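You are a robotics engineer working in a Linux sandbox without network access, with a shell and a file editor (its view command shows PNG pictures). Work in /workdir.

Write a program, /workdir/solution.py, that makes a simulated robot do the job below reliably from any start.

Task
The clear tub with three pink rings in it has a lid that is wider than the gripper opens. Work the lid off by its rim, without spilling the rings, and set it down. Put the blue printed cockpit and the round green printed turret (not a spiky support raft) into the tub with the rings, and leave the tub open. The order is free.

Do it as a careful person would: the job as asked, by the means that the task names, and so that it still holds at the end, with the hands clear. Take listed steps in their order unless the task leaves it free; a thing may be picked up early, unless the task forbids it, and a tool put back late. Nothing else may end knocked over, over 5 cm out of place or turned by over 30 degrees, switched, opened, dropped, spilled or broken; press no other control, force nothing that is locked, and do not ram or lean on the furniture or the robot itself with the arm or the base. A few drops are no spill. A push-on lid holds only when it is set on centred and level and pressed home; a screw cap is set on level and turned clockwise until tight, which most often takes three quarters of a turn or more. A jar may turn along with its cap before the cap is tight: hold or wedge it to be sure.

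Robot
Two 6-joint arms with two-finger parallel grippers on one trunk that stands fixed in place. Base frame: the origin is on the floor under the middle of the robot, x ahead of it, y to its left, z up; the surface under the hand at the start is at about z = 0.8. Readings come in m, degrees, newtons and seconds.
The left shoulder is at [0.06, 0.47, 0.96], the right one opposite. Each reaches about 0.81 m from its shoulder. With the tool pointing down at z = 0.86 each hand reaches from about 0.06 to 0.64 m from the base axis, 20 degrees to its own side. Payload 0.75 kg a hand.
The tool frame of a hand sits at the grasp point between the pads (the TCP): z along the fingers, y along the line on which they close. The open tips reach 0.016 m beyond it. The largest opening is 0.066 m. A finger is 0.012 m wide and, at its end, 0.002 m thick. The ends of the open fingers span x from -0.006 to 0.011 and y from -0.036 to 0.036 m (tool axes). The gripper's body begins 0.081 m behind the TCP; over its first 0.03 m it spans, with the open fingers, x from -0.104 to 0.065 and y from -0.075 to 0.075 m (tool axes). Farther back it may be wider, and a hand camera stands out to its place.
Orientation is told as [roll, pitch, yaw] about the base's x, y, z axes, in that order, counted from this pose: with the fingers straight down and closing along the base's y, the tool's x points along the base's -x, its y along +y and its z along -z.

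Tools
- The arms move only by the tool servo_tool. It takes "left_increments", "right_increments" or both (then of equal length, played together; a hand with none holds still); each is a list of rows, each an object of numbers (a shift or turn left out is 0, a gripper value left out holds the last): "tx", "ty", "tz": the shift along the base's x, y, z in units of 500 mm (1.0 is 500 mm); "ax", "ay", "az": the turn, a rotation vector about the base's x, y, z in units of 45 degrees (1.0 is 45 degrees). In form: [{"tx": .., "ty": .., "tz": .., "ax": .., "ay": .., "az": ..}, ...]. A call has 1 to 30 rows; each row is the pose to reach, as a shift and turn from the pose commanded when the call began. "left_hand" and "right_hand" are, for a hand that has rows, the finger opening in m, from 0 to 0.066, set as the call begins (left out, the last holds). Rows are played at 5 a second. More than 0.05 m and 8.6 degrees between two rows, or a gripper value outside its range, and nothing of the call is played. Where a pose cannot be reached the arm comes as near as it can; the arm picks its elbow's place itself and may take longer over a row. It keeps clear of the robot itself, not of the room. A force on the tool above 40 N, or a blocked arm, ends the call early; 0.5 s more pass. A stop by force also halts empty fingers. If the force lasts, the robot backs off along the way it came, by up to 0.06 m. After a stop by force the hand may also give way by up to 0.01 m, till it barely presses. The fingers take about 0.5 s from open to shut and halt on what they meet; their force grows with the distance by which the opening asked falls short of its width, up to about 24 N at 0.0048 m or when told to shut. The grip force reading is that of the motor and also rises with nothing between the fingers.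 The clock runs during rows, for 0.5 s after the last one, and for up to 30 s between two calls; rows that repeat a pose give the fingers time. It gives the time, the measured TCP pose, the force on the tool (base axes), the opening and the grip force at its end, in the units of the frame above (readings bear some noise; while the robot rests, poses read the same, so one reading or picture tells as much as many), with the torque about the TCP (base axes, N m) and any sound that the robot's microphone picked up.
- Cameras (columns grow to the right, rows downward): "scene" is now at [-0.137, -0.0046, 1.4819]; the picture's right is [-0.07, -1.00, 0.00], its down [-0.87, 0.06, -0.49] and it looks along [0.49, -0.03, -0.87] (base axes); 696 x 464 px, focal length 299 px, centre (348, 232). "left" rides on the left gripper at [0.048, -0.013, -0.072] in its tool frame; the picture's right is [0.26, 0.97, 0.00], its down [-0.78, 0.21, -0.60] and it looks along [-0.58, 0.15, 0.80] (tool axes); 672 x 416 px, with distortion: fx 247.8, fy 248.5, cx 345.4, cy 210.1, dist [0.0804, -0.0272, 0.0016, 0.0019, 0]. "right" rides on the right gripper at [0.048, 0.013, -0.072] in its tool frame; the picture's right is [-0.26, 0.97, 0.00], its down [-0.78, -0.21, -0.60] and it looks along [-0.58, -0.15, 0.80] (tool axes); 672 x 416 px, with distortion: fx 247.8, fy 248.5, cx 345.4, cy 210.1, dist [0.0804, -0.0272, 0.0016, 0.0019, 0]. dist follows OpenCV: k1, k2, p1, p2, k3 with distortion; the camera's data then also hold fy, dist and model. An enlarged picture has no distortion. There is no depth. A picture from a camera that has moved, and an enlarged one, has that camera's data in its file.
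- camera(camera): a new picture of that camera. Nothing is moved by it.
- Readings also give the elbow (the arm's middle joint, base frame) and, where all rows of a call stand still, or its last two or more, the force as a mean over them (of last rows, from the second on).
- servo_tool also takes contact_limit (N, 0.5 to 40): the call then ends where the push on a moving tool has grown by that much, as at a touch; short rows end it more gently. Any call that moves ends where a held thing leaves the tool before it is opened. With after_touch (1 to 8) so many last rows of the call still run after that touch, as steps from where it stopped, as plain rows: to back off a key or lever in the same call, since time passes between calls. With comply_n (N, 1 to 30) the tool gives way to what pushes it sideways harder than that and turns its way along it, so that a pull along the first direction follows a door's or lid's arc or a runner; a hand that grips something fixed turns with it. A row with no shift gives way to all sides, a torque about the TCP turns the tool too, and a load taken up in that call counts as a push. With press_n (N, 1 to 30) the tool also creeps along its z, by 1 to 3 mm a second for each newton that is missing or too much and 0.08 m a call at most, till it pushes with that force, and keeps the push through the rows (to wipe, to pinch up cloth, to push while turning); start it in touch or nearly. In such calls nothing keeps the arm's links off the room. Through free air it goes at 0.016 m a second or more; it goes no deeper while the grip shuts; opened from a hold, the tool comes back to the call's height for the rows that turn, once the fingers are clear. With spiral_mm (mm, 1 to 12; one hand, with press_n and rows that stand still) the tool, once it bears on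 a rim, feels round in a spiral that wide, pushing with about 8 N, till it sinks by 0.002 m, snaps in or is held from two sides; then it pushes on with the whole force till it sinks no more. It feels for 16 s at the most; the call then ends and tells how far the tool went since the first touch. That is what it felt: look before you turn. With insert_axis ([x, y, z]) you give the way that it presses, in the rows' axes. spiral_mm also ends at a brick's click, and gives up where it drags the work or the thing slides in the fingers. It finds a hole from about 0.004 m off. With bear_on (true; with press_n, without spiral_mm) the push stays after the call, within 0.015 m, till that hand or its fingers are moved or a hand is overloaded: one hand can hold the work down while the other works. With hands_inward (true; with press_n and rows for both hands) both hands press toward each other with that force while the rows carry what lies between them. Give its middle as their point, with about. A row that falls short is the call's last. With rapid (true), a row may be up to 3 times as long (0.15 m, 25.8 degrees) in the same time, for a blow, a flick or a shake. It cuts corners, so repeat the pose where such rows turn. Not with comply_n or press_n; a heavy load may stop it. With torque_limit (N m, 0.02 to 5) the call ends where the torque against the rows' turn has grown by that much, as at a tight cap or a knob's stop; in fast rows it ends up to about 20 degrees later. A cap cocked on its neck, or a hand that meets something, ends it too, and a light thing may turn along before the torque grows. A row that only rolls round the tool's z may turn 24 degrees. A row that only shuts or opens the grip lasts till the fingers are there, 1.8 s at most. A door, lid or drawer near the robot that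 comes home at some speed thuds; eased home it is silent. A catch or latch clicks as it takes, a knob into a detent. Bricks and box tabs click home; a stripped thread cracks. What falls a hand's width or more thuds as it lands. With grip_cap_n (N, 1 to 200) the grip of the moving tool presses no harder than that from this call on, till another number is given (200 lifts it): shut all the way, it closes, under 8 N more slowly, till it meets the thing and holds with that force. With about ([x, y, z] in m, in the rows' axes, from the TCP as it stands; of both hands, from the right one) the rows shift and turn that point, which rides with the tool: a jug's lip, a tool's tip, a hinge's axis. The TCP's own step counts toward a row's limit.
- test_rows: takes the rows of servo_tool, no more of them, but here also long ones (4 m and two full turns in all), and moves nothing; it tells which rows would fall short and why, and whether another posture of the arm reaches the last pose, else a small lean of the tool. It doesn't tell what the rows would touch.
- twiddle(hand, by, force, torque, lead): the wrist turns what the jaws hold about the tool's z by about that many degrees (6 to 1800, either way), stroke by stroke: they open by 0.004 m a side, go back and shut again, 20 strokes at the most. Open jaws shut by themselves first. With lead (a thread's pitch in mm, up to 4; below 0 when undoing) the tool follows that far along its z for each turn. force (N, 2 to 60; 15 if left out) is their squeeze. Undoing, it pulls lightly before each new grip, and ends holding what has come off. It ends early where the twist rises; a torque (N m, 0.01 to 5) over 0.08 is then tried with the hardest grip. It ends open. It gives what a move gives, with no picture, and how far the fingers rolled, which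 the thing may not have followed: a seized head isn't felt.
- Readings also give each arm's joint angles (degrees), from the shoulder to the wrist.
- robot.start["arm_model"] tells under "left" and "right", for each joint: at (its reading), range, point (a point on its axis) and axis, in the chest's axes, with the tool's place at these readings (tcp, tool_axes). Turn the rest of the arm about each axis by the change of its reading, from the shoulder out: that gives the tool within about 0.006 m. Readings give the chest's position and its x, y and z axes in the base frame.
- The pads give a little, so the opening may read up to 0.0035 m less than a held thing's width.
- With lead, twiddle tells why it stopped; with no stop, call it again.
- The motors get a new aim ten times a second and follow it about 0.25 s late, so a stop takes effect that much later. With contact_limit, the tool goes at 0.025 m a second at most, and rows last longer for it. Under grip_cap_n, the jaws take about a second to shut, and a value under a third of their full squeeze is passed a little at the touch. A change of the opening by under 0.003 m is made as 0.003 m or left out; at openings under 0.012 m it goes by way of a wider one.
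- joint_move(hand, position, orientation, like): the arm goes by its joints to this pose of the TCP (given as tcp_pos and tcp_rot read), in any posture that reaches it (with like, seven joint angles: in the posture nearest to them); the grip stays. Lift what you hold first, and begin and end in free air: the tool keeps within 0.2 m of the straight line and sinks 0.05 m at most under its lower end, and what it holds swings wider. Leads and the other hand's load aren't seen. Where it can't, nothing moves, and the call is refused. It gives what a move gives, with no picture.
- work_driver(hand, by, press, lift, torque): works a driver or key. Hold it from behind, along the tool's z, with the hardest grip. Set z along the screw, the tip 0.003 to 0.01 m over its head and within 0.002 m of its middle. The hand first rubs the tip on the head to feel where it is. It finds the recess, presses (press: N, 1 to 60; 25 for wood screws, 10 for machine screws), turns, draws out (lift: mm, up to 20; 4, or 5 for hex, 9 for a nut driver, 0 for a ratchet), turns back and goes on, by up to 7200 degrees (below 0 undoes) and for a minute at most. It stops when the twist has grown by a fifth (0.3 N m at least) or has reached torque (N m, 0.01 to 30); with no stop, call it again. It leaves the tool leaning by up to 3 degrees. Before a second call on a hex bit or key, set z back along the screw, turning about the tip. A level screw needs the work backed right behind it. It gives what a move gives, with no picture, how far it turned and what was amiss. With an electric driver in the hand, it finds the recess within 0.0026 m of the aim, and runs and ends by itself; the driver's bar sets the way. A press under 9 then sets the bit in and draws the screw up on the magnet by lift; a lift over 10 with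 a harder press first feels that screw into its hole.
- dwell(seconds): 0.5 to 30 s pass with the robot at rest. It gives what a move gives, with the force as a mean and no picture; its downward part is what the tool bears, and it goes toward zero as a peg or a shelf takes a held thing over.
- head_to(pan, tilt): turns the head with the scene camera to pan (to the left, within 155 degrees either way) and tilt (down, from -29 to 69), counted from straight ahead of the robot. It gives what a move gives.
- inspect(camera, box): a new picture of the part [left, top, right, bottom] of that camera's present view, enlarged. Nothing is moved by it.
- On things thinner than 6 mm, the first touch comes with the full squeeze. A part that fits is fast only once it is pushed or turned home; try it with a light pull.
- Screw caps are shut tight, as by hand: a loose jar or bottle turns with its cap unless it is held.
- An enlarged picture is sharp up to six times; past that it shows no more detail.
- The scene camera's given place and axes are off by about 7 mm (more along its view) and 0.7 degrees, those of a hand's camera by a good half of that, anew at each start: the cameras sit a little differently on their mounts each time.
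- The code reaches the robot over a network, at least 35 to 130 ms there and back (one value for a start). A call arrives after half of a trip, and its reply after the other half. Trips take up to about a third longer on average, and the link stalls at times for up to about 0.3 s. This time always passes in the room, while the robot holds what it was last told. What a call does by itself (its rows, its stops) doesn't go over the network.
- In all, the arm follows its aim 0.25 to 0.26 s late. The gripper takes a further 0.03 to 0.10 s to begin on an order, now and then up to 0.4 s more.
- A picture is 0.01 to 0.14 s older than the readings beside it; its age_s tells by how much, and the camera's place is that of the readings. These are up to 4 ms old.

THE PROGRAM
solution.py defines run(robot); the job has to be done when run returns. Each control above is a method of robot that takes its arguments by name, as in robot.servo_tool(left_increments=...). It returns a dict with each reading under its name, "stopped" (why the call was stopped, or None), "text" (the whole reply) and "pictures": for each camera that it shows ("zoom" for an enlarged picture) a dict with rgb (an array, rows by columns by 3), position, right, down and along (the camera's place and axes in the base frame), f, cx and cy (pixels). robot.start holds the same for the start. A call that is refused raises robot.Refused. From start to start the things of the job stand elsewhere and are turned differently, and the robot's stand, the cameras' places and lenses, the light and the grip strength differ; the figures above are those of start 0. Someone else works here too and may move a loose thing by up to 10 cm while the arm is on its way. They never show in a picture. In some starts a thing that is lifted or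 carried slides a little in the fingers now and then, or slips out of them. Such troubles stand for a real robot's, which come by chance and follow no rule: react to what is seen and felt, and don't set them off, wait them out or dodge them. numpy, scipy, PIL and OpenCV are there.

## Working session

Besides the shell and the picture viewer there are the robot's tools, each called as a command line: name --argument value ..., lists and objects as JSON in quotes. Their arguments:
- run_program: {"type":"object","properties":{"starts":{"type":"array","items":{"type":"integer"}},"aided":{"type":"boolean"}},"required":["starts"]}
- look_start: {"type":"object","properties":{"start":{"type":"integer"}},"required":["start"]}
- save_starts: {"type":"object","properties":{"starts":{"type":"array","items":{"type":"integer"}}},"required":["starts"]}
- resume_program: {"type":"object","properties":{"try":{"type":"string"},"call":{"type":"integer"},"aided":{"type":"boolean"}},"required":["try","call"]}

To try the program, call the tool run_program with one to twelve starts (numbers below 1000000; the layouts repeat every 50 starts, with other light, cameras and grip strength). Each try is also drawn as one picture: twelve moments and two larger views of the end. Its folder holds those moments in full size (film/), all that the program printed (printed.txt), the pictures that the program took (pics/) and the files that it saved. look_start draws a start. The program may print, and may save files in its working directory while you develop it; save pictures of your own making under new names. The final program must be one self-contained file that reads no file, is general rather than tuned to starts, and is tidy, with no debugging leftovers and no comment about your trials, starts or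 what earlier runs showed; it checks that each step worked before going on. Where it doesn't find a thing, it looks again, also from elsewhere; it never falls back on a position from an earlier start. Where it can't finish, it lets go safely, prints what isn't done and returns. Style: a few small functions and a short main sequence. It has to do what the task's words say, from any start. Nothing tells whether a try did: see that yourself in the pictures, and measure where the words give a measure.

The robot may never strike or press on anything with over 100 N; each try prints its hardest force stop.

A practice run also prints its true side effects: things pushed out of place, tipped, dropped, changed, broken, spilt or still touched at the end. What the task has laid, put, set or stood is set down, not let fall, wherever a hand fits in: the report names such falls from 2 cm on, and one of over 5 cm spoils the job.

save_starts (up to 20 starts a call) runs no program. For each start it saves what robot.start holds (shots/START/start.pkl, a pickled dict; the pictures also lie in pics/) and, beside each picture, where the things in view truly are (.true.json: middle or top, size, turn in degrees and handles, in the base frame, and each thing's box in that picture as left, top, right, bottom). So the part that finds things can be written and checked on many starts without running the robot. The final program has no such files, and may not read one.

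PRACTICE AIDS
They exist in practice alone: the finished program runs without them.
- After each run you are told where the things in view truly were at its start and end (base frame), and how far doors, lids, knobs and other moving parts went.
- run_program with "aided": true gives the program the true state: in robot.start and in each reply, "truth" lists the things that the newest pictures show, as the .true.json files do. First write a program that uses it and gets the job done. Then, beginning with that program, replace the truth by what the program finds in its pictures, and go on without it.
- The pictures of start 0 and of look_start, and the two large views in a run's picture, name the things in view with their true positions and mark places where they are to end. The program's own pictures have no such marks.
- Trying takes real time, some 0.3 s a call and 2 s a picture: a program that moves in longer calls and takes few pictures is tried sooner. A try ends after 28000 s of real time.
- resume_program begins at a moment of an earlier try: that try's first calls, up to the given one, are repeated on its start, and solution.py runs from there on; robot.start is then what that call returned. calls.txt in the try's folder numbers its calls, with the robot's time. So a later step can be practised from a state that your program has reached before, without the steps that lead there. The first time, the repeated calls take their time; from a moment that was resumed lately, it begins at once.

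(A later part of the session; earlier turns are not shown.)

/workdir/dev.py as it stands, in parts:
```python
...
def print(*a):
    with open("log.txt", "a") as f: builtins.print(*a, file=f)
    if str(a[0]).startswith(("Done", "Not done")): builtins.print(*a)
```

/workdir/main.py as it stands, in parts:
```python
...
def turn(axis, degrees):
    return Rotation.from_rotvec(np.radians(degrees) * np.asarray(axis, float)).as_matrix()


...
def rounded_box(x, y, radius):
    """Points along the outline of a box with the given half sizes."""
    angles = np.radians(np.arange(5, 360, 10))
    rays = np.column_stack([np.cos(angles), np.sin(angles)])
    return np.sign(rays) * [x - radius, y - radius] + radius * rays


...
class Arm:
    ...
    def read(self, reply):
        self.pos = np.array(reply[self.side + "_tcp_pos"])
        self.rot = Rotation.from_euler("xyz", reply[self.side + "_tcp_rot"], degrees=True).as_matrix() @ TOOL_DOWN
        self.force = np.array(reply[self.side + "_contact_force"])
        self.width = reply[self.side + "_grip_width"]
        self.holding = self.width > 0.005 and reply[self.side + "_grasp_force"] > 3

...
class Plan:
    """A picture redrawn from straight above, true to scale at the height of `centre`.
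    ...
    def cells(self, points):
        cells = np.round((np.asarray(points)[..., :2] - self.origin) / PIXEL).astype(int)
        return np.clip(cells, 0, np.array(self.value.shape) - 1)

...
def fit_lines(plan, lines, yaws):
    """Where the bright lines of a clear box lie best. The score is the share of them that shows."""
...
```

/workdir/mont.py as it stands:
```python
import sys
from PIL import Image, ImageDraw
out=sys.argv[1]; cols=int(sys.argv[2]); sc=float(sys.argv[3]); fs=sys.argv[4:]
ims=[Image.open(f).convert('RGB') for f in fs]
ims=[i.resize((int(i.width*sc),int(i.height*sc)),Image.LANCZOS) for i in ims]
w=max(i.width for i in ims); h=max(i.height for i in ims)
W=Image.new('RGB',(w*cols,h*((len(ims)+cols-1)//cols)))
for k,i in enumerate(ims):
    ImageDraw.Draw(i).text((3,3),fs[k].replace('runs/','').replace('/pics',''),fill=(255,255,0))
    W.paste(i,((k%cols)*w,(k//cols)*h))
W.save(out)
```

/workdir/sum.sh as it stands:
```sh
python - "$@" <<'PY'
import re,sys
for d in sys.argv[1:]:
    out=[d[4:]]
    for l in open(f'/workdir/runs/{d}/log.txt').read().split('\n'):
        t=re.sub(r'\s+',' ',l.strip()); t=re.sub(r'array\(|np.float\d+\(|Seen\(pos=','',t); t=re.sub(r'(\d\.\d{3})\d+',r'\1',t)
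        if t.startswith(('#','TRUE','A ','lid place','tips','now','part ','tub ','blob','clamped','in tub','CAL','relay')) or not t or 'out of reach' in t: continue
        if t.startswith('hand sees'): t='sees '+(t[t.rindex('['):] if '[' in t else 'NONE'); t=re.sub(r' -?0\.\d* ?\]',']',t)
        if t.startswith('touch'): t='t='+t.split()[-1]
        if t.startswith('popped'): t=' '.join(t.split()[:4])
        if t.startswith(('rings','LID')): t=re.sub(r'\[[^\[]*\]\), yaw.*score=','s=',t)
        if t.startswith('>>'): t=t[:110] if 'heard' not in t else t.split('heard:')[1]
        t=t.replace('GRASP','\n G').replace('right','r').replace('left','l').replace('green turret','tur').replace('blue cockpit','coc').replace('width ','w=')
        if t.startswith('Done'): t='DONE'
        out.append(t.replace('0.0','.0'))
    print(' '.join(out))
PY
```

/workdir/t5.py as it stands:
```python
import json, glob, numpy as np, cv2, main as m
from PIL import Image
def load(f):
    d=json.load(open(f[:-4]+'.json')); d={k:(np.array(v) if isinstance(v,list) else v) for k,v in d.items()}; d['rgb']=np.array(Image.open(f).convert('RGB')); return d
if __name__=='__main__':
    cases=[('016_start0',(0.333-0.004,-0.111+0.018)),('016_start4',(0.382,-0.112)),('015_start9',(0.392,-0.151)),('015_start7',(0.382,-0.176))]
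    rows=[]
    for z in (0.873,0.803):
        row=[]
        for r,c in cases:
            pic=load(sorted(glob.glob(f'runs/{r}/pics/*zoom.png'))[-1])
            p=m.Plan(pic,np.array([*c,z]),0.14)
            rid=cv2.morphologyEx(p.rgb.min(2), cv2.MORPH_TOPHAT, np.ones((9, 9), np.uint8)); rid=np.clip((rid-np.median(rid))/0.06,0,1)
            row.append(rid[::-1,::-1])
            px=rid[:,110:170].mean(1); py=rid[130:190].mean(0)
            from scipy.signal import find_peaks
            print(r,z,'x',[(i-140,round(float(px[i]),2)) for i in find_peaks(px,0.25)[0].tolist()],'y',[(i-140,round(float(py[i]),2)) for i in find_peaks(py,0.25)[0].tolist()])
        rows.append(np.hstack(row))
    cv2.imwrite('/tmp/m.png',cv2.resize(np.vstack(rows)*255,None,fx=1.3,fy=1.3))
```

run_program --starts '[101,102,104,105,106,107,109,111,112,115,116,117]' --aided true

```text
start 101: the program ran to its end; ended at 264 s after 243 calls; force stops 0; side effects: none; picture: runs/027_start101/film.png
truly, at the start (base frame, m): print tub middle [0.33, -0.2, 0.836], turned -90.0 degrees; printed cockpit middle [0.328, 0.091, 0.812], turned -130.0 degrees; printed turret middle [0.423, 0.075, 0.814], turned 180.0 degrees; print tub lid middle [0.33, -0.2, 0.87], turned -90.0 degrees; printed collar middle [0.294, -0.149, 0.825], turned -91.0 degrees; printed collar middle [0.293, -0.201, 0.825], turned -91.0 degrees; printed collar middle [0.293, -0.253, 0.825], turned -91.0 degrees; support raft middle [0.485, 0.105, 0.81], turned -110.0 degrees; turret print middle [0.59, 0.032, 0.921], turned -90.0 degrees; cockpit print middle [0.59, -0.03, 0.918], turned -90.0 degrees; loaded build plate middle [0.59, 0.0, 0.856], turned -90.0 degrees; printed cockpit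 middle [0.57, 0.21, 0.814], turned -70.0 degrees; plastic scraper middle [0.548, -0.159, 0.803], turned -15.0 degrees; printed hull middle [0.55, -0.33, 0.815], turned -90.0 degrees; steel parts tray middle [0.57, 0.25, 0.81], turned -88.0 degrees; support raft middle [0.485, -0.425, 0.812], turned -50.0 degrees
truly, at the end (base frame, m): print tub middle [0.321, -0.2, 0.836], turned -89.0 degrees; printed cockpit middle [0.348, -0.232, 0.815], turned 91.0 degrees; printed turret middle [0.343, -0.18, 0.817], turned 17.0 degrees; print tub lid middle [0.335, -0.432, 0.805], turned -91.0 degrees; printed collar middle [0.284, -0.257, 0.825], turned -90.0 degrees; support raft middle [0.485, -0.425, 0.812], turned -50.0 degrees; printed collar middle [0.285, -0.204, 0.825], turned -91.0 degrees; masking tape middle [0.49, -0.575, 0.809], turned -90.0 degrees; printed collar middle [0.52, 0.56, 0.813], turned -50.0 degrees; printed collar middle [0.285, -0.152, 0.825], turned -89.0 degrees; printed hull middle [0.55, -0.33, 0.815], turned -90.0 degrees; beaker middle [0.59, -0.5, 0.845], turned -90.0 degrees; sponge middle [0.51, -0.66, 0.816]; support raft middle [0.61, 0.4, 0.808], turned -25.0 degrees; curing chamber door middle [0.694, 0.546, 0.948], turned to 0.0 degrees (shut 0.0, open 115.0); steel parts tray middle [0.57, 0.25, 0.81], turned -88.0 degrees
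truly, parts that move: curing chamber door turns from 0 (shut) to 115 (open) degrees: 0 at the start, 0 to 0 on the way, 0 at the end; kitchen scale tare button slides from 0 (shut) to 2 (open) mm: -0 at the start, -0 to -0 on the way, -0 at the end; stirrer knob turns from 0 (shut) to 180 (open) degrees: 0 at the start, 0 to 0 on the way, 0 at the end
Done: the lid is off and set down, and the cockpit and the turret are in the tub.

start 102: the program ran to its end; ended at 266 s after 246 calls; force stops 0; side effects: none; picture: runs/027_start102/film.png
truly, at the start (base frame, m): print tub middle [0.38, -0.15, 0.836], turned -90.0 degrees; printed cockpit middle [0.381, 0.054, 0.812], turned 29.0 degrees; printed turret middle [0.418, 0.213, 0.814], turned 50.0 degrees; print tub lid middle [0.38, -0.15, 0.87], turned -90.0 degrees; printed collar middle [0.344, -0.099, 0.825], turned -91.0 degrees; printed collar middle [0.343, -0.151, 0.825], turned -91.0 degrees; printed collar middle [0.343, -0.203, 0.825], turned -91.0 degrees; support raft middle [0.535, 0.155, 0.81], turned -110.0 degrees; turret print middle [0.64, 0.082, 0.921], turned -90.0 degrees; cockpit print middle [0.64, 0.02, 0.918], turned -90.0 degrees; loaded build plate middle [0.64, 0.05, 0.856], turned -90.0 degrees; printed cockpit middle [0.62, 0.26, 0.814], turned -70.0 degrees; steel parts tray middle [0.62, 0.3, 0.81], turned -88.0 degrees; plastic scraper middle [0.598, -0.109, 0.803], turned -15.0 degrees
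truly, at the end (base frame, m): print tub middle [0.385, -0.146, 0.836], turned -89.0 degrees; printed cockpit middle [0.417, -0.122, 0.815], turned 93.0 degrees; printed turret middle [0.413, -0.183, 0.817], turned 44.0 degrees; print tub lid middle [0.39, -0.376, 0.805], turned -89.0 degrees; printed collar middle [0.348, -0.2, 0.825], turned -90.0 degrees; support raft middle [0.535, -0.375, 0.812], turned -50.0 degrees; masking tape middle [0.54, -0.525, 0.809], turned -90.0 degrees; printed collar middle [0.348, -0.148, 0.825], turned -90.0 degrees; sponge middle [0.56, -0.61, 0.816]; printed collar middle [0.57, 0.61, 0.813], turned -50.0 degrees; beaker middle [0.64, -0.45, 0.845], turned -90.0 degrees; printed collar middle [0.349, -0.096, 0.825], turned -90.0 degrees; printed hull middle [0.6, -0.28, 0.815], turned -90.0 degrees
truly, parts that move: kitchen scale tare button slides from 0 (shut) to 2 (open) mm: -0 at the start, -0 to -0 on the way, -0 at the end; stirrer knob turns from 0 (shut) to 180 (open) degrees: 0 at the start, 0 to 0 on the way, 0 at the end
Done: the lid is off and set down, and the cockpit and the turret are in the tub.

start 104: the program ran to its end; ended at 289 s after 251 calls; force stops 0; side effects: none; picture: runs/027_start104/film.png
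truly, at the start (base frame, m): print tub middle [0.38, -0.1, 0.836], turned -90.0 degrees; printed cockpit middle [0.345, 0.037, 0.812], turned -180.0 degrees; printed turret middle [0.491, 0.271, 0.814], turned 19.0 degrees; print tub lid middle [0.38, -0.1, 0.87], turned -90.0 degrees; printed collar middle [0.343, -0.153, 0.825], turned -91.0 degrees; printed collar middle [0.343, -0.101, 0.825], turned -91.0 degrees; printed collar middle [0.344, -0.049, 0.825], turned -91.0 degrees; support raft middle [0.535, -0.325, 0.812], turned -50.0 degrees; printed hull middle [0.6, -0.23, 0.815], turned -90.0 degrees; plastic scraper middle [0.598, -0.059, 0.803], turned -15.0 degrees; support raft middle [0.535, 0.205, 0.81], turned -110.0 degrees; turret print middle [0.64, 0.132, 0.921], turned -90.0 degrees; cockpit print middle [0.64, 0.07, 0.918], turned -90.0 degrees; loaded build plate middle [0.64, 0.1, 0.856], turned -90.0 degrees
truly, at the end (base frame, m): print tub middle [0.385, -0.095, 0.836], turned -90.0 degrees; printed cockpit middle [0.409, -0.063, 0.815], turned 86.0 degrees; printed turret middle [0.407, -0.116, 0.817], turned 49.0 degrees; print tub lid middle [0.38, -0.332, 0.805], turned -90.0 degrees; masking tape middle [0.54, -0.475, 0.809], turned -90.0 degrees; support raft middle [0.535, -0.325, 0.812], turned -50.0 degrees; printed collar middle [0.348, -0.149, 0.825], turned -91.0 degrees; sponge middle [0.56, -0.56, 0.816]; beaker middle [0.64, -0.4, 0.845], turned -90.0 degrees; printed collar middle [0.349, -0.097, 0.825], turned -91.0 degrees; support raft middle [0.535, 0.205, 0.81], turned -110.0 degrees; printed collar middle [0.57, 0.66, 0.813], turned -50.0 degrees; steel parts tray middle [0.62, 0.35, 0.81], turned -88.0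 degrees
truly, parts that move: kitchen scale tare button slides from 0 (shut) to 2 (open) mm: -0 at the start, -0 to -0 on the way, -0 at the end; stirrer knob turns from 0 (shut) to 180 (open) degrees: 0 at the start, 0 to 0 on the way, 0 at the end
Not done: both parts are in the open tub, but I do not see the lid lying flat on the bench

start 105: the program ran to its end; ended at 233 s after 213 calls; force stops 0; side effects: none; picture: runs/027_start105/film.png
truly, at the start (base frame, m): print tub middle [0.38, -0.2, 0.836], turned -90.0 degrees; printed cockpit middle [0.365, -0.005, 0.812], turned -169.0 degrees; printed turret middle [0.397, 0.114, 0.814], turned -174.0 degrees; print tub lid middle [0.38, -0.2, 0.87], turned -90.0 degrees; printed collar middle [0.343, -0.253, 0.825], turned -91.0 degrees; printed collar middle [0.343, -0.201, 0.825], turned -91.0 degrees; printed collar middle [0.344, -0.149, 0.825], turned -91.0 degrees; support raft middle [0.535, -0.425, 0.812], turned -50.0 degrees; support raft middle [0.535, 0.105, 0.81], turned -110.0 degrees; printed hull middle [0.6, -0.33, 0.815], turned -90.0 degrees; turret print middle [0.64, 0.032, 0.921], turned -90.0 degrees; cockpit print middle [0.64, -0.03, 0.918], turned -90.0 degrees; loaded build plate middle [0.64, 0.0, 0.856], turned -90.0 degrees; plastic scraper middle [0.598, -0.159, 0.803], turned -15.0 degrees; beaker middle [0.64, -0.5, 0.845], turned -90.0 degrees; masking tape middle [0.54, -0.575, 0.809], turned -90.0 degrees
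truly, at the end (base frame, m): print tub middle [0.375, -0.197, 0.836], turned -90.0 degrees; printed cockpit middle [0.392, -0.22, 0.815], turned 95.0 degrees; printed turret middle [0.393, -0.167, 0.817], turned 89.0 degrees; print tub lid middle [0.375, -0.428, 0.805], turned -87.0 degrees; printed collar middle [0.337, -0.253, 0.825], turned -91.0 degrees; printed collar middle [0.338, -0.201, 0.825], turned -91.0 degrees; support raft middle [0.535, -0.425, 0.812], turned -50.0 degrees; masking tape middle [0.54, -0.575, 0.809], turned -90.0 degrees; printed collar middle [0.339, -0.149, 0.825], turned -92.0 degrees; printed collar middle [0.57, 0.56, 0.813], turned -50.0 degrees; printed hull middle [0.6, -0.33, 0.815], turned -90.0 degrees; beaker middle [0.64, -0.5, 0.845], turned -90.0 degrees; sponge middle [0.56, -0.66, 0.816]
truly, parts that move: kitchen scale tare button slides from 0 (shut) to 2 (open) mm: -0 at the start, -0 to -0 on the way, -0 at the end; stirrer knob turns from 0 (shut) to 180 (open) degrees: 0 at the start, 0 to 0 on the way, 0 at the end
Not done: both parts are in the open tub, but I do not see the lid lying flat on the bench

start 106: the program ran to its end; ended at 267 s after 240 calls; force stops 0; side effects: none; picture: runs/027_start106/film.png
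truly, at the start (base frame, m): print tub middle [0.43, -0.15, 0.836], turned -90.0 degrees; printed cockpit middle [0.347, 0.07, 0.812], turned 85.0 degrees; printed turret middle [0.385, 0.162, 0.814], turned 78.0 degrees; print tub lid middle [0.43, -0.15, 0.87], turned -90.0 degrees; printed collar middle [0.394, -0.099, 0.825], turned -91.0 degrees; printed collar middle [0.393, -0.203, 0.825], turned -91.0 degrees; printed collar middle [0.393, -0.151, 0.825], turned -91.0 degrees; support raft middle [0.585, 0.155, 0.81], turned -110.0 degrees; turret print middle [0.69, 0.082, 0.921], turned -90.0 degrees; cockpit print middle [0.69, 0.02, 0.918], turned -90.0 degrees; loaded build plate middle [0.69, 0.05, 0.856], turned -90.0 degrees
truly, at the end (base frame, m): print tub middle [0.434, -0.15, 0.836], turned -90.0 degrees; printed cockpit middle [0.458, -0.125, 0.815], turned 88.0 degrees; printed turret middle [0.457, -0.18, 0.817], turned 68.0 degrees; print tub lid middle [0.433, -0.384, 0.805], turned -90.0 degrees; printed collar middle [0.397, -0.203, 0.825], turned -91.0 degrees; printed collar middle [0.398, -0.15, 0.825], turned -91.0 degrees; support raft middle [0.585, -0.375, 0.812], turned -50.0 degrees; masking tape middle [0.59, -0.525, 0.809], turned -90.0 degrees; printed collar middle [0.398, -0.098, 0.825], turned -91.0 degrees; sponge middle [0.61, -0.61, 0.816]
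truly, parts that move: kitchen scale tare button slides from 0 (shut) to 2 (open) mm: -0 at the start, -0 to -0 on the way, -0 at the end; stirrer knob turns from 0 (shut) to 180 (open) degrees: 0 at the start, 0 to 0 on the way, 0 at the end
Done: the lid is off and set down, and the cockpit and the turret are in the tub.

start 107: the program ran to its end; ended at 276 s after 252 calls; force stops 0; side effects: none; picture: runs/027_start107/film.png
truly, at the start (base frame, m): print tub middle [0.38, -0.2, 0.836], turned -90.0 degrees; printed cockpit middle [0.274, 0.133, 0.812], turned 63.0 degrees; printed turret middle [0.471, 0.124, 0.814], turned 72.0 degrees; print tub lid middle [0.38, -0.2, 0.87], turned -90.0 degrees; printed collar middle [0.344, -0.149, 0.825], turned -91.0 degrees; printed collar middle [0.343, -0.201, 0.825], turned -91.0 degrees; printed collar middle [0.343, -0.253, 0.825], turned -91.0 degrees; support raft middle [0.535, 0.105, 0.81], turned -110.0 degrees; cockpit print middle [0.64, -0.03, 0.918], turned -90.0 degrees; plastic scraper middle [0.598, -0.16, 0.803], turned -15.0 degrees; turret print middle [0.64, 0.032, 0.921], turned -90.0 degrees; printed hull middle [0.6, -0.33, 0.815], turned -90.0 degrees; loaded build plate middle [0.64, 0.0, 0.856], turned -90.0 degrees; support raft middle [0.535, -0.425, 0.812], turned -50.0 degrees
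truly, at the end (base frame, m): print tub middle [0.382, -0.2, 0.836], turned -89.0 degrees; printed cockpit middle [0.404, -0.18, 0.815], turned 86.0 degrees; printed turret middle [0.408, -0.231, 0.817], turned 29.0 degrees; print tub lid middle [0.383, -0.428, 0.805], turned -90.0 degrees; printed collar middle [0.346, -0.254, 0.825], turned -90.0 degrees; printed collar middle [0.345, -0.202, 0.825], turned -90.0 degrees; support raft middle [0.535, -0.425, 0.812], turned -50.0 degrees; masking tape middle [0.54, -0.575, 0.809], turned -90.0 degrees; printed collar middle [0.345, -0.15, 0.825], turned -90.0 degrees; printed collar middle [0.57, 0.56, 0.813], turned -50.0 degrees; printed hull middle [0.6, -0.33, 0.815], turned -90.0 degrees; beaker middle [0.64, -0.5, 0.845], turned -90.0 degrees; sponge middle [0.56, -0.66, 0.816]
truly, parts that move: kitchen scale tare button slides from 0 (shut) to 2 (open) mm: -0 at the start, -0 to -0 on the way, -0 at the end; stirrer knob turns from 0 (shut) to 180 (open) degrees: 0 at the start, 0 to 0 on the way, 0 at the end
Done: the lid is off and set down, and the cockpit and the turret are in the tub.

start 109: the program ran to its end; ended at 237 s after 221 calls; force stops 0; side effects: none; picture: runs/027_start109/film.png
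truly, at the start (base frame, m): print tub middle [0.38, -0.15, 0.836], turned -90.0 degrees; printed cockpit middle [0.429, 0.038, 0.812], turned -86.0 degrees; printed turret middle [0.344, 0.021, 0.814], turned -38.0 degrees; printed collar middle [0.344, -0.099, 0.825], turned -91.0 degrees; print tub lid middle [0.38, -0.15, 0.87], turned -90.0 degrees; printed collar middle [0.343, -0.151, 0.825], turned -91.0 degrees; printed collar middle [0.343, -0.203, 0.825], turned -91.0 degrees; support raft middle [0.535, 0.155, 0.81], turned -110.0 degrees; cockpit print middle [0.64, 0.02, 0.918], turned -90.0 degrees; turret print middle [0.64, 0.082, 0.921], turned -90.0 degrees; loaded build plate middle [0.64, 0.05, 0.856], turned -90.0 degrees; plastic scraper middle [0.598, -0.11, 0.803], turned -15.0 degrees
truly, at the end (base frame, m): print tub middle [0.374, -0.152, 0.836], turned -90.0 degrees; printed cockpit middle [0.397, -0.132, 0.815], turned -85.0 degrees; printed turret middle [0.398, -0.181, 0.817], turned -37.0 degrees; print tub lid middle [0.386, -0.383, 0.805], turned -91.0 degrees; printed collar middle [0.337, -0.208, 0.825], turned -90.0 degrees; support raft middle [0.535, -0.375, 0.812], turned -50.0 degrees; masking tape middle [0.54, -0.525, 0.809], turned -90.0 degrees; printed collar middle [0.337, -0.155, 0.825], turned -91.0 degrees; sponge middle [0.56, -0.61, 0.816]; printed collar middle [0.57, 0.61, 0.813], turned -50.0 degrees; beaker middle [0.64, -0.45, 0.845], turned -90.0 degrees; printed collar middle [0.338, -0.104, 0.825], turned -91.0 degrees; printed hull middle [0.6, -0.28, 0.815], turned -90.0 degrees
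truly, parts that move: kitchen scale tare button slides from 0 (shut) to 2 (open) mm: -0 at the start, -0 to -0 on the way, -0 at the end; stirrer knob turns from 0 (shut) to 180 (open) degrees: 0 at the start, 0 to 0 on the way, 0 at the end
Done: the lid is off and set down, and the cockpit and the turret are in the tub.

start 111: the program ran to its end; ended at 246 s after 217 calls; force stops 0; side effects: none; picture: runs/027_start111/film.png
truly, at the start (base frame, m): print tub middle [0.33, -0.2, 0.836], turned -90.0 degrees; printed cockpit middle [0.377, 0.183, 0.812], turned -128.0 degrees; printed turret middle [0.418, -0.027, 0.814], turned 63.0 degrees; print tub lid middle [0.33, -0.2, 0.87], turned -90.0 degrees; printed collar middle [0.293, -0.253, 0.825], turned -91.0 degrees; support raft middle [0.485, -0.425, 0.812], turned -50.0 degrees; printed hull middle [0.55, -0.33, 0.815], turned -90.0 degrees; printed collar middle [0.293, -0.201, 0.825], turned -91.0 degrees; printed collar middle [0.294, -0.149, 0.825], turned -91.0 degrees; support raft middle [0.485, 0.105, 0.81], turned -110.0 degrees; plastic scraper middle [0.548, -0.16, 0.803], turned -15.0 degrees; turret print middle [0.59, 0.032, 0.921], turned -90.0 degrees; beaker middle [0.59, -0.5, 0.845], turned -90.0 degrees; cockpit print middle [0.59, -0.03, 0.918], turned -90.0 degrees; loaded build plate middle [0.59, 0.0, 0.856], turned -90.0 degrees; sanding block middle [0.654, -0.22, 0.815], turned -90.0 degrees
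truly, at the end (base frame, m): print tub middle [0.326, -0.199, 0.836], turned -90.0 degrees; printed cockpit middle [0.347, -0.171, 0.815], turned 95.0 degrees; printed turret middle [0.349, -0.235, 0.817], turned 151.0 degrees; print tub lid middle [0.333, -0.434, 0.805], turned -90.0 degrees; printed collar middle [0.289, -0.254, 0.825], turned -92.0 degrees; support raft middle [0.485, -0.425, 0.812], turned -50.0 degrees; printed collar middle [0.29, -0.202, 0.825], turned -91.0 degrees; masking tape middle [0.49, -0.575, 0.809], turned -90.0 degrees; printed collar middle [0.52, 0.56, 0.813], turned -50.0 degrees; beaker middle [0.59, -0.5, 0.845], turned -90.0 degrees; printed hull middle [0.55, -0.33, 0.815], turned -90.0 degrees; printed collar middle [0.291, -0.151, 0.825], turned -91.0 degrees; sponge middle [0.51, -0.66, 0.816]; support raft middle [0.61, 0.4, 0.808], turned -25.0 degrees; curing chamber door middle [0.694, 0.545, 0.948], turned to 0.0 degrees (shut 0.0, open 115.0); steel parts tray middle [0.57, 0.25, 0.81], turned -88.0 degrees
truly, parts that move: kitchen scale tare button slides from 0 (shut) to 2 (open) mm: -0 at the start, -0 to -0 on the way, -0 at the end; curing chamber door turns from 0 (shut) to 115 (open) degrees: 0 at the start, 0 to 0 on the way, 0 at the end; stirrer knob turns from 0 (shut) to 180 (open) degrees: 0 at the start, 0 to 0 on the way, 0 at the end
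Done: the lid is off and set down, and the cockpit and the turret are in the tub.

start 112: the program ran to its end; ended at 265 s after 247 calls; force stops 0; side effects: none; picture: runs/027_start112/film.png
truly, at the start (base frame, m): print tub middle [0.38, -0.15, 0.836], turned -90.0 degrees; printed cockpit middle [0.331, 0.171, 0.812], turned 83.0 degrees; printed turret middle [0.455, 0.218, 0.814], turned -94.0 degrees; print tub lid middle [0.38, -0.15, 0.87], turned -90.0 degrees; printed collar middle [0.343, -0.151, 0.825], turned -91.0 degrees; printed collar middle [0.343, -0.203, 0.825], turned -91.0 degrees; printed collar middle [0.344, -0.099, 0.825], turned -91.0 degrees; support raft middle [0.535, 0.155, 0.81], turned -110.0 degrees; turret print middle [0.64, 0.082, 0.921], turned -90.0 degrees; cockpit print middle [0.64, 0.02, 0.918], turned -90.0 degrees; loaded build plate middle [0.64, 0.05, 0.856], turned -90.0 degrees; support raft middle [0.535, -0.375, 0.812], turned -50.0 degrees; plastic scraper middle [0.598, -0.109, 0.803], turned -15.0 degrees; printed hull middle [0.6, -0.28, 0.815], turned -90.0 degrees; printed cockpit middle [0.62, 0.26, 0.814], turned -70.0 degrees; steel parts tray middle [0.62, 0.3, 0.81], turned -88.0 degrees
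truly, at the end (base frame, m): print tub middle [0.378, -0.143, 0.836], turned -89.0 degrees; printed cockpit middle [0.404, -0.174, 0.815], turned 98.0 degrees; printed turret middle [0.401, -0.116, 0.817], turned -83.0 degrees; print tub lid middle [0.384, -0.384, 0.805], turned -89.0 degrees; printed collar middle [0.342, -0.203, 0.825], turned -91.0 degrees; support raft middle [0.535, -0.375, 0.812], turned -50.0 degrees; masking tape middle [0.54, -0.525, 0.809], turned -90.0 degrees; printed collar middle [0.342, -0.149, 0.825], turned -91.0 degrees; sponge middle [0.56, -0.61, 0.816]; printed collar middle [0.57, 0.61, 0.813], turned -50.0 degrees; beaker middle [0.64, -0.45, 0.845], turned -90.0 degrees; printed collar middle [0.342, -0.097, 0.825], turned -89.0 degrees; printed hull middle [0.6, -0.28, 0.815], turned -90.0 degrees
truly, parts that move: kitchen scale tare button slides from 0 (shut) to 2 (open) mm: -0 at the start, -0 to -0 on the way, -0 at the end; stirrer knob turns from 0 (shut) to 180 (open) degrees: 0 at the start, 0 to 0 on the way, 0 at the end
Done: the lid is off and set down, and the cockpit and the turret are in the tub.

start 115: the program ran to its end; ended at 238 s after 211 calls; force stops 0; side effects: none; picture: runs/027_start115/film.png
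truly, at the start (base frame, m): print tub middle [0.33, -0.2, 0.836], turned -90.0 degrees; printed cockpit middle [0.386, 0.148, 0.812], turned 174.0 degrees; printed turret middle [0.387, -0.003, 0.814], turned 112.0 degrees; print tub lid middle [0.33, -0.2, 0.87], turned -90.0 degrees; printed collar middle [0.294, -0.149, 0.825], turned -91.0 degrees; printed collar middle [0.293, -0.201, 0.825], turned -91.0 degrees; printed collar middle [0.293, -0.253, 0.825], turned -91.0 degrees; support raft middle [0.485, 0.105, 0.81], turned -110.0 degrees; turret print middle [0.59, 0.032, 0.921], turned -90.0 degrees; cockpit print middle [0.59, -0.03, 0.918], turned -90.0 degrees; loaded build plate middle [0.59, 0.0, 0.856], turned -90.0 degrees; printed cockpit middle [0.57, 0.21, 0.814], turned -70.0 degrees; steel parts tray middle [0.57, 0.25, 0.81], turned -88.0 degrees; plastic scraper middle [0.548, -0.16, 0.803], turned -15.0 degrees; printed hull middle [0.55, -0.33, 0.815], turned -90.0 degrees; support raft middle [0.485, -0.425, 0.812], turned -50.0 degrees
truly, at the end (base frame, m): print tub middle [0.33, -0.208, 0.836], turned -91.0 degrees; printed cockpit middle [0.356, -0.187, 0.815], turned 89.0 degrees; printed turret middle [0.354, -0.24, 0.817], turned 58.0 degrees; print tub lid middle [0.336, -0.434, 0.805], turned -91.0 degrees; printed collar middle [0.292, -0.26, 0.825], turned -92.0 degrees; support raft middle [0.485, -0.425, 0.812], turned -50.0 degrees; printed collar middle [0.294, -0.208, 0.825], turned -92.0 degrees; masking tape middle [0.49, -0.575, 0.809], turned -90.0 degrees; printed collar middle [0.52, 0.56, 0.813], turned -50.0 degrees; printed collar middle [0.296, -0.155, 0.825], turned -91.0 degrees; beaker middle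 [0.59, -0.5, 0.845], turned -90.0 degrees; printed hull middle [0.55, -0.33, 0.815], turned -90.0 degrees; sponge middle [0.51, -0.66, 0.816]; support raft middle [0.61, 0.4, 0.808], turned -25.0 degrees; curing chamber door middle [0.694, 0.545, 0.948], turned to 0.0 degrees (shut 0.0, open 115.0)
truly, parts that move: curing chamber door turns from 0 (shut) to 115 (open) degrees: 0 at the start, 0 to 0 on the way, 0 at the end; kitchen scale tare button slides from 0 (shut) to 2 (open) mm: -0 at the start, -0 to -0 on the way, -0 at the end; stirrer knob turns from 0 (shut) to 180 (open) degrees: 0 at the start, 0 to 0 on the way, 0 at the end
Done: the lid is off and set down, and the cockpit and the turret are in the tub.

start 116: the program ran to its end; ended at 269 s after 250 calls; force stops 0; side effects: none; picture: runs/027_start116/film.png
truly, at the start (base frame, m): print tub middle [0.38, -0.15, 0.836], turned -90.0 degrees; printed cockpit middle [0.274, 0.18, 0.812], turned -35.0 degrees; printed turret middle [0.365, 0.166, 0.814], turned -99.0 degrees; print tub lid middle [0.38, -0.15, 0.87], turned -90.0 degrees; printed collar middle [0.343, -0.151, 0.825], turned -91.0 degrees; printed collar middle [0.344, -0.099, 0.825], turned -91.0 degrees; printed collar middle [0.343, -0.203, 0.825], turned -91.0 degrees; plastic scraper middle [0.598, -0.109, 0.803], turned -15.0 degrees; cockpit print middle [0.64, 0.02, 0.918], turned -90.0 degrees; printed hull middle [0.6, -0.28, 0.815], turned -90.0 degrees; support raft middle [0.535, 0.155, 0.81], turned -110.0 degrees; support raft middle [0.535, -0.375, 0.812], turned -50.0 degrees; loaded build plate middle [0.64, 0.05, 0.856], turned -90.0 degrees; turret print middle [0.64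, 0.082, 0.921], turned -90.0 degrees; sanding block middle [0.704, -0.17, 0.815], turned -90.0 degrees
truly, at the end (base frame, m): print tub middle [0.374, -0.144, 0.836], turned -88.0 degrees; printed cockpit middle [0.4, -0.124, 0.815], turned -85.0 degrees; printed turret middle [0.4, -0.178, 0.817], turned -131.0 degrees; print tub lid middle [0.396, -0.382, 0.805], turned -88.0 degrees; printed collar middle [0.338, -0.201, 0.825], turned -90.0 degrees; support raft middle [0.535, -0.375, 0.812], turned -50.0 degrees; masking tape middle [0.54, -0.525, 0.809], turned -90.0 degrees; printed collar middle [0.337, -0.149, 0.825], turned -90.0 degrees; sponge middle [0.56, -0.61, 0.816]; printed collar middle [0.57, 0.61, 0.813], turned -50.0 degrees; beaker middle [0.64, -0.45, 0.845], turned -90.0 degrees; printed collar middle [0.336, -0.097, 0.825], turned -89.0 degrees; printed hull middle [0.6, -0.28, 0.815], turned -90.0 degrees
truly, parts that move: kitchen scale tare button slides from 0 (shut) to 2 (open) mm: -0 at the start, -0 to -0 on the way, -0 at the end; stirrer knob turns from 0 (shut) to 180 (open) degrees: 0 at the start, 0 to 0 on the way, 0 at the end
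Not done: both parts are in the open tub, but I do not see the lid lying flat on the bench

start 117: the program ran to its end; ended at 273 s after 259 calls; force stops 0; side effects: none; picture: runs/027_start117/film.png
truly, at the start (base frame, m): print tub middle [0.38, -0.15, 0.836], turned -90.0 degrees; printed cockpit middle [0.367, 0.182, 0.812], turned -173.0 degrees; printed turret middle [0.401, 0.002, 0.814], turned 48.0 degrees; print tub lid middle [0.38, -0.15, 0.87], turned -90.0 degrees; printed collar middle [0.343, -0.151, 0.825], turned -91.0 degrees; printed collar middle [0.344, -0.099, 0.825], turned -91.0 degrees; printed collar middle [0.343, -0.203, 0.825], turned -91.0 degrees; support raft middle [0.535, 0.155, 0.81], turned -110.0 degrees; plastic scraper middle [0.598, -0.109, 0.803], turned -15.0 degrees; turret print middle [0.64, 0.082, 0.921], turned -90.0 degrees; cockpit print middle [0.64, 0.02, 0.918], turned -90.0 degrees; printed hull middle [0.6, -0.28, 0.815], turned -90.0 degrees; support raft middle [0.535, -0.375, 0.812], turned -50.0 degrees; loaded build plate middle [0.64, 0.05, 0.856], turned -90.0 degrees
truly, at the end (base frame, m): print tub middle [0.386, -0.148, 0.836], turned -89.0 degrees; printed cockpit middle [0.41, -0.182, 0.815], turned -88.0 degrees; printed turret middle [0.407, -0.128, 0.817], turned 140.0 degrees; print tub lid middle [0.388, -0.384, 0.805], turned -90.0 degrees; printed collar middle [0.349, -0.201, 0.825], turned -90.0 degrees; support raft middle [0.535, -0.375, 0.812], turned -50.0 degrees; masking tape middle [0.54, -0.525, 0.809], turned -90.0 degrees; printed collar middle [0.349, -0.149, 0.825], turned -90.0 degrees; sponge middle [0.56, -0.61, 0.816]; printed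 collar middle [0.57, 0.61, 0.813], turned -50.0 degrees; beaker middle [0.64, -0.45, 0.845], turned -90.0 degrees; printed collar middle [0.349, -0.097, 0.825], turned -90.0 degrees; printed hull middle [0.6, -0.28, 0.815], turned -90.0 degrees
truly, parts that move: kitchen scale tare button slides from 0 (shut) to 2 (open) mm: -0 at the start, -0 to -0 on the way, -0 at the end; stirrer knob turns from 0 (shut) to 180 (open) degrees: 0 at the start, 0 to 0 on the way, 0 at the end
Done: the lid is off and set down, and the cockpit and the turret are in the tub.
```

```bash
cd /workdir && ./sum.sh $(ls runs | grep ^027) | cut -c1-260; ls runs/027_start104/pics | head -40 | tr '\n' ' '
```

```text
start101  pop popped True toe 4.5 rings [-.003 .008] LID 0.413 [.003 .024 0. ] -0.5 
 G l coc .019 [0.323 .075] 0 -41 head [0. 0.] sees [.007 .029] sees [-.001 -.002] t=.002 miss -.000 -.000 w=.031 put l .003 
 G r coc .018 [ 0.28 -.041] 0 116 head [ 0. -0.] sees [.005 .012] sees [-.000 -.000] t=.001 miss .000 .001 w=.030 over tub 0.28 [0. 0.] .0 put r .003 
 G l tur .019 [0.418 .059] 0 41 head [0. 0.] sees [.005 .026] sees [-.000 -.003] t=.003 miss .000 -.002 w=.035 put l .004 
 G r tur .02 [ 0.278 -.034] 0 63 head [-.002 -0. ] sees [.002 .014] sees [.000 .000] t=.000 miss .001 -.000 w=.037 over tub 0.27 [ 0. -.001] 1.0 put r .003 DONE
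start102  pop popped True toe 4.5 rings [-.004 .01 ] LID 0.351 [.006 .025 0. ] 0.5 
 G l tur .02 [0.426 0.21 ] 0 -35 head [-0. 0.] sees [-.011 .009] sees [ .001 -.000] t=.000 miss .005 -.001 t=.000 miss -.002 -.000 w=.037 put l .000 
 G r tur .012 [0.307 .004] 0 -43 head [0. 0.] sees [-.010 -.001] sees [ .003 -.000] t=.003 miss .002 .003 w=.036 over tub 0.27 [-.001 0. ] -1.0 put r .006 
 G l coc .019 [0.386 .049] 0 -58 head [ 0. -0.] sees [-.007 .014] sees [ .002 -.001] t=.000 miss .000 -.001 w=.031 put l .000 
 G r coc .011 [0.309 .013] 0 -65 head [ 0. -0.] sees [-.008 -.001] sees [.002 .000] t=.003 miss -.002 .004 t=.003 miss .000 -.000 w=.030 over tub 0.28 [-.001 0. ] -0.5 put r .007 DONE
start104  pop popped True toe 4.5 rings [-.003 .007] LID 0.196 [-.029 .043 0. ] -9.0 
 G l tur .009 [0.476 0.276] 0 -85 head [-0. -0.] sees [ .012 -.007] sees [.000 .001] t=.000 miss -.000 .000 w=.035 put l .001 
 G r tur -.007 [0.282 .092] 8 -7 head [-0. -0.] sees [ .016 -.014] sees [-.003 .000] t=-.003 miss .000 .006 t=-.003 miss .001 -.003 w=.035 over tub 0.32 [0. 0.] .0 put r .008 
 G l coc .004 [0.332 .044] 20 89 head [-0. -0.] sees [ .012 -.011] sees [.000 .001] t=.001 miss -.003 -.000 w=.030 put l .009 
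 G r coc -.004 [0.281 .075] 8 -65 head [-.006 .008] sees [ .017 -.012] sees [-.002 .000] t=-.005 miss -.006 -.002 t=-.006 miss .003 -.001 w=.031 over tub 0.31 [0. 0.] -0.5 put r .004 Not done: both parts are in the open tub, but I do not see the lid lying flat
start105  pop popped True toe 4.5 rings [-.003 .007] LID 0.209 [-.024 .02 0. ] -86.5 
 G r coc .019 [ 0.353 -.012] 0 101 head [-.002 .003] sees [.009 .004] sees [ .001 -.001] t=.001 miss -.004 .000 w=.031 over tub 0.27 [0. 0.] .0 put r .007 
 G l tur .02 [0.385 0.107] 0 -48 head [ 0. -0.] sees [.010 .009] sees [-.001 -.001] t=.001 miss .001 -.001 w=.037 put l .001 
 G r tur .016 [ 0.3 -.033] 0 91 head [-.003 -0. ] sees [.006 .006] sees [ .001 -.001] t=.001 miss -.000 -.002 w=.036 over tub 0.28 [0. .001] 0.5 put r .003 Not done: both parts are in the open tub, but I do not see the lid lying flat on the bench
start106  pop popped True toe 4.5 rings [-.004 .005] LID 0.358 [-.003 .024 0. ] .0 
 G l tur .019 [0.387 0.162] 0 -28 head [0. 0.] sees [-.003 .006] sees [ .000 -.001] t=.001 miss .000 -.001 w=.035 put l .006 
 G r tur .005 [0.34 .002] 0 -31 head [ 0. -0.] sees [ .001 -.006] sees [-.001 .000] t=-.003 miss .001 .000 w=.035 over tub 0.33 [-.001 0. ] -0.5 put r .008 
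 G l coc .019 [0.346 .07 ] 0 -4 head [ .001 -0. ] sees [.000 .005] sees [-.002 -.000] t=.001 miss -.002 -.002 w=.031 put l .001 
 G r coc .006 [0.346 .009] 0 -61 head [-.001 0. ] sees [ .002 -.003] sees [-.000 .001] t=-.004 miss -.001 -.001 w=.031 over tub 0.35 [-.001 0. ] .0 put r .001 DONE
start107  pop popped True toe 4.5 rings [-.003 .007] LID 0.427 [0. .027 0. ] .0 
 G l tur .019 [0.472 0.12 ] 0 -25 head [-0. 0.] sees [.001 .013] sees [-.000 -.002] t=.001 miss -.001 -.004 w=.035 put l .000 
 G r tur .019 [ 0.296 -.032] 0 17 head [0. 0.] sees [.001 .011] sees [-.000 -.000] t=-.001 miss .001 -.000 w=.036 over tub 0.24 [0. 0.] .0 put r .009 
 G l coc -.000 [0.269 0.13 ] 4 -5 head [ 0. -0.] sees [.008 .014] sees [-.001 -.002] t=.000 miss -.005 -.004 t=.000 miss -.006 .005 t=.001 miss -.003 .004 w=.030 put l .008 
 G r coc .011 [ 0.301 -.037] 0 -67 head [0. 0.] sees [.003 .013] sees [-.000 .000] t=-.000 miss .000 -.001 w=.030 over tub 0.24 [0. 0.] .0 put r .006 DONE
start109  pop popped True toe 4.5 rings [-.002 .007] LID 0.333 [.006 .027 0. ] .0 
 G r tur .009 [0.335 .025] 0 1 head [ 0. -0.] sees [ .006 -.004] sees [ .000 -.000] t=.002 miss .001 .0 w=.035 over tub 0.31 [0. .001] .0 put r .003 
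 G l coc .017 [0.418 .042] 0 4 head [ 0. -0.] sees [ .005 -.011] sees [.001 .001] t=.001 miss -.006 .005 t=-.001 miss -.002 .001 w=.031 put l -.001 
 G r coc .015 [0.305 .021] 0 -59 head [-.003 .002] sees [ .005 -.003] sees [.000 .001] t=.002 miss -.001 .000 w=.031 over tub 0.31 [-.001 0. ] .0 put r .004 DONE
start111  pop popped True toe 4.5 rings [-.003 .007] LID 0.396 [.003 .024 0. ] 0.5 
 G r tur .014 [ 0.431 -.034] 0 -85 head [ 0. -0.] sees [-.015 .015] sees [-.000 -.001] t=.000 miss .001 -.002 w=.035 over tub 0.28 [0. 0.] -0.5 put r .003 
 G l coc .019 [0.385 0.177] 0 -35 head [ 0. -0.] sees [-.008 .004] sees [-.002 .000] t=-.0 miss -.000 -.000 w=.031 put l .000 
 G r coc .014 [ 0.284 -.041] 8 119 head [0. 0.] sees [-.015 .014] sees [-.001 -.002] t=-.002 miss -.007 .002 t=-.002 miss -.003 .004 t=-.001 miss -.002 .001 w=.031 over tub 0.28 [-.001 0. ] .0 put r .008 DONE
start112  pop popped True toe 4.5 rings [-.003 .005] LID 0.346 [-.007 .026 0. ] 2.0 
 G l coc .019 [0.327 0.178] 0 -4 head [-0. -0.] sees [ .005 -.002] sees [-.002 -.001] t=.000 miss -.004 -.002 w=.030 put l .001 
 G r coc .015 [0.31 .034] 0 -61 head [-.001 .001] sees [ .000 -.002] sees [.000 .000] t=-.000 miss .0 -.001 w=.031 over tub 0.33 [-.001 0. ] -0.5 put r .003 
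 G l tur .019 [0.454 0.225] 0 -77 head [-0. 0.] sees [ .002 -.002] sees [-.000 -.000] t=-.0 miss .002 -.001 w=.036 put l .000 
 G r tur .011 [0.301 .026] 0 4 head [0. 0.] sees [-.001 -.003] sees [ 0. -.000] t=-.000 miss .000 -.003 w=.036 over tub 0.33 [-.001 .001] .0 put r .002 DONE
start115  pop popped True toe 4.5 rings [-.004 .01 ] LID 0.466 [.01 .025 0. ] -0.5 
 G r tur .016 [0.385 .002] 8 56 head [-0. -.001] sees [ .002 -.017] sees [-0. .001] t=-.000 miss .006 .002 t=-.000 miss -.003 -.000 w=.037 over tub 0.32 [0. 0.] .0 put r .003 
 G l coc .019 [0.381 0.153] 0 -101 head [-0. 0.] sees [.008 .004] sees [-.000 .000] t=-.001 miss .000 -.000 w=.031 put l -.003 
 G r coc .014 [ 0.28 -.037] 8 119 head [-.003 -.001] sees [ .011 -.017] sees [-.001 .001] t=-.000 miss -.001 -.002 w=.031 over tub 0.3 [0. 0.] .0 put r .005 DONE
start116  pop popped True toe 4.5 rings [-.003 .003] LID 0.186 [ .024 -.002 0. ] -86.0 
 G l tur .02 [0.375 0.162] 0 -44 head [ 0. -0.] sees [-.016 .013] sees [.002 .002] t=.000 miss .002 .004 w=.036 put l -.000 
 G r tur .008 [ 0.309 -.006] 0 17 head [-0. -0.] sees [-.013 .014] sees [-.000 -.000] t=.002 miss -.002 -.002 w=.036 over tub 0.2 [ 0. -.001] -2.0 put r .003 
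 G l coc -.010 [0.28 0.174] 0 57 head [-0. -0.] sees [-.008 .012] sees [.001 .000] t=.000 miss -.001 -.002 w=.031 put l .000 
 G r coc .012 [0.315 .011] 0 -68 head [ 0. -0.] sees [-.010 .017] sees [-.001 .000] t=.001 miss .000 .000 w=.031 over tub 0.22 [ 0. -.002] 0.5 put r .004 Not done: both parts are in the open tub, but I do not see the lid lying flat on the bench
start117  pop popped True toe 4.5 rings [-.003 .007] LID 0.433 [.002 .023 0. ] .0 
 G l coc .019 [0.377 0.176] 0 -86 head [-0. 0.] sees [-.009 .009] sees [-.000 .002] t=.000 miss -.003 .000 w=.030 put l -.000 
 G r coc .009 [0.314 .018] 0 -67 head [-.001 0. ] sees [-.007 -.005] sees [.001 .001] t=.000 miss -.002 .002 w=.030 over tub 0.35 [0. 0.] .0 put r .006 
 G l tur .011 [ 0.41 -.004] 16 -99 head [.001 0. ] sees [-.007 .010] sees [-.000 .002] t=.000 miss .004 -.001 w=.035 put l .005 
 G r tur .016 [0.323 .012] 0 -59 head [-0. 0.] sees [-.008 -.007] sees [.002 .000] t=.000 miss .000 .002 w=.035 over tub 0.35 [0. 0.] .0 put r .005 DONE
000_left.json 000_left.png 000_right.json 000_right.png 000_scene.json 000_scene.png 002_scene.json 002_scene.png 006_scene.json 006_scene.png 007_zoom.json 007_zoom.png 013_zoom.json 013_zoom.png 022_zoom.json 022_zoom.png 023_zoom.json 023_zoom.png 032_zoom.json 032_zoom.png 033_zoom.json 033_zoom.png 056_zoom.json 056_zoom.png 067_zoom.json 067_zoom.png 082_scene.json 082_scene.png 089_scene.json 089_scene.png 091_scene.json 091_scene.png 092_scene.json 092_scene.png 094_scene.json 094_scene.png 096_scene.json 096_scene.png 098_scene.json 098_scene.png 
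```

```bash
cd /workdir && cat > t18.py <<'E'
import sys; sys.path.insert(0,'/workdir')
import numpy as np, cv2, glob, re, main as m
from t5 import load
def lidpic(d):
    # the zoom after the first find_tub zoom that follows the lid's set-down
    L=open(d+'/calls.txt').read().split('\n')
    pics=sorted(glob.glob(d+'/pics/*_zoom.png'))
    log=open(d+'/log.txt').read()
    return pics
for s in (104,105,116):
    d=f'runs/027_start{s}'
    print([p[-12:-4] for p in sorted(glob.glob(d+'/pics/*.png'))][12:34])
E
python t18.py
```

```text
['067_zoom', '82_scene', '89_scene', '91_scene', '92_scene', '94_scene', '96_scene', '98_scene', '01_scene', '03_scene', '08_scene', '109_zoom', '110_zoom', '11_scene', '112_zoom', '113_zoom', '14_scene', '115_zoom', '16_scene', '117_zoom', '118_zoom', '121_zoom']
['068_zoom', '83_scene', '90_scene', '92_scene', '93_scene', '95_scene', '97_scene', '99_scene', '02_scene', '04_scene', '09_scene', '110_zoom', '111_zoom', '12_scene', '113_zoom', '114_zoom', '15_scene', '116_zoom', '17_scene', '118_zoom', '119_zoom', '122_zoom']
['070_zoom', '85_scene', '92_scene', '94_scene', '95_scene', '97_scene', '99_scene', '01_scene', '04_scene', '06_scene', '11_scene', '112_zoom', '113_zoom', '14_scene', '115_zoom', '116_zoom', '17_scene', '118_zoom', '19_scene', '120_zoom', '121_zoom', '124_zoom']
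```

```bash
cd /workdir && python mont.py /tmp/a.png 2 0.8 runs/027_start104/pics/110_zoom.png runs/027_start105/pics/111_zoom.png runs/027_start116/pics/113_zoom.png runs/027_start116/pics/111_scene.png
```

```text
(no output)
```

View /tmp/a.png

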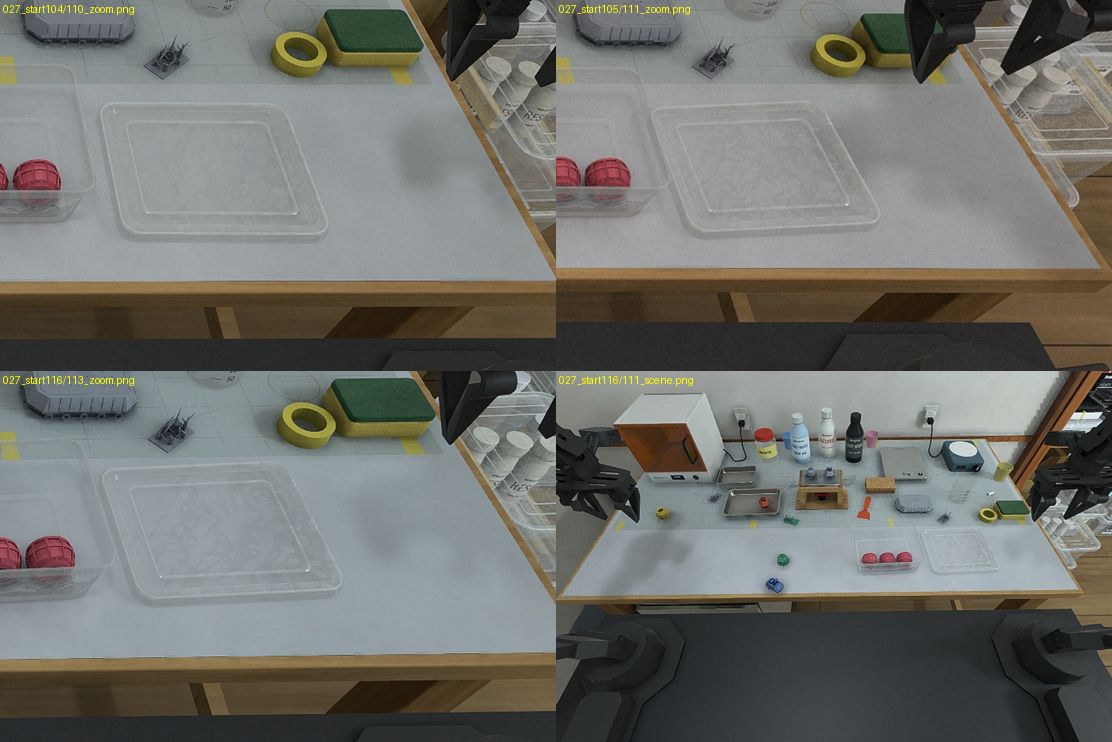

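```bash
cd /workdir && cat > t18.py <<'E'
import sys; sys.path.insert(0,'/workdir')
import numpy as np, cv2, glob, re, main as m
from t5 import load
out=[]
for s,n,c in ((104,110,(0.38,-0.332)),(105,111,(0.375,-0.428)),(116,113,(0.396,-0.382))):
    pic=load(f'runs/027_start{s}/pics/{n}_zoom.png')
    for z in (-0.02,-0.01,0,0.011,0.02,0.03):
        p=m.Plan(pic,np.array([*c,0.8+z]),0.24)
        f=m.fit_lines(p,m.LID_LINES,np.arange(-8,9,4)); print(s,z,round(f.score,3),(f.pos[:2]-c).round(3),f.yaw)
    p=m.Plan(pic,np.array([*c,0.811]),0.16)
    ridges = cv2.morphologyEx(p.rgb.min(2), cv2.MORPH_TOPHAT, np.ones((9, 9), np.uint8))
    ridges = np.clip((ridges - np.median(ridges)) / 0.06, 0, 1)
    f=m.fit_lines(p,m.LID_LINES,np.arange(-8,9,4))
    im=np.dstack([ridges]*3)*255
    for *size,d in m.LID_LINES:
        o=m.rounded_box(*size)@m.turn(m.UP,f.yaw)[:2,:2].T+f.pos[:2]
        cv2.polylines(im,[p.cells(o)[:,::-1].astype(np.int32)],True,(0,0,255))
    out.append(im)
cv2.imwrite('/tmp/a.png',cv2.resize(np.hstack(out).astype(np.uint8),None,fx=1.5,fy=1.5))
E
python t18.py
```

```text
104 -0.02 0.332 [0.01  0.001] -0.5
104 -0.01 0.375 [0.003 0.005] 0.0
104 0 0.377 [-0.004  0.01 ] 0.0
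104 0.011 0.295 [-0.012  0.015] 0.5
104 0.02 0.183 [-0.024  0.025] 0.0
104 0.03 0.173 [-0.031  0.029] 0.0
105 -0.02 0.413 [ 0.01  -0.021] 3.5
105 -0.01 0.41 [ 0.003 -0.014] 3.5
105 0 0.391 [-0.004 -0.008] 3.5
105 0.011 0.392 [-0.012 -0.001] 4.0
105 0.02 0.267 [-0.019  0.005] 4.0
105 0.03 0.226 [-0.032  0.017] 3.5
116 -0.02 0.189 [ 0.039 -0.022] 3.0
116 -0.01 0.182 [ 0.031 -0.016] 3.5
116 0 0.188 [ 0.023 -0.01 ] 3.0
116 0.011 0.287 [ 0.021 -0.022] 3.5
116 0.02 0.338 [ 0.014 -0.017] 3.5
116 0.03 0.324 [ 0.006 -0.011] 3.0
```

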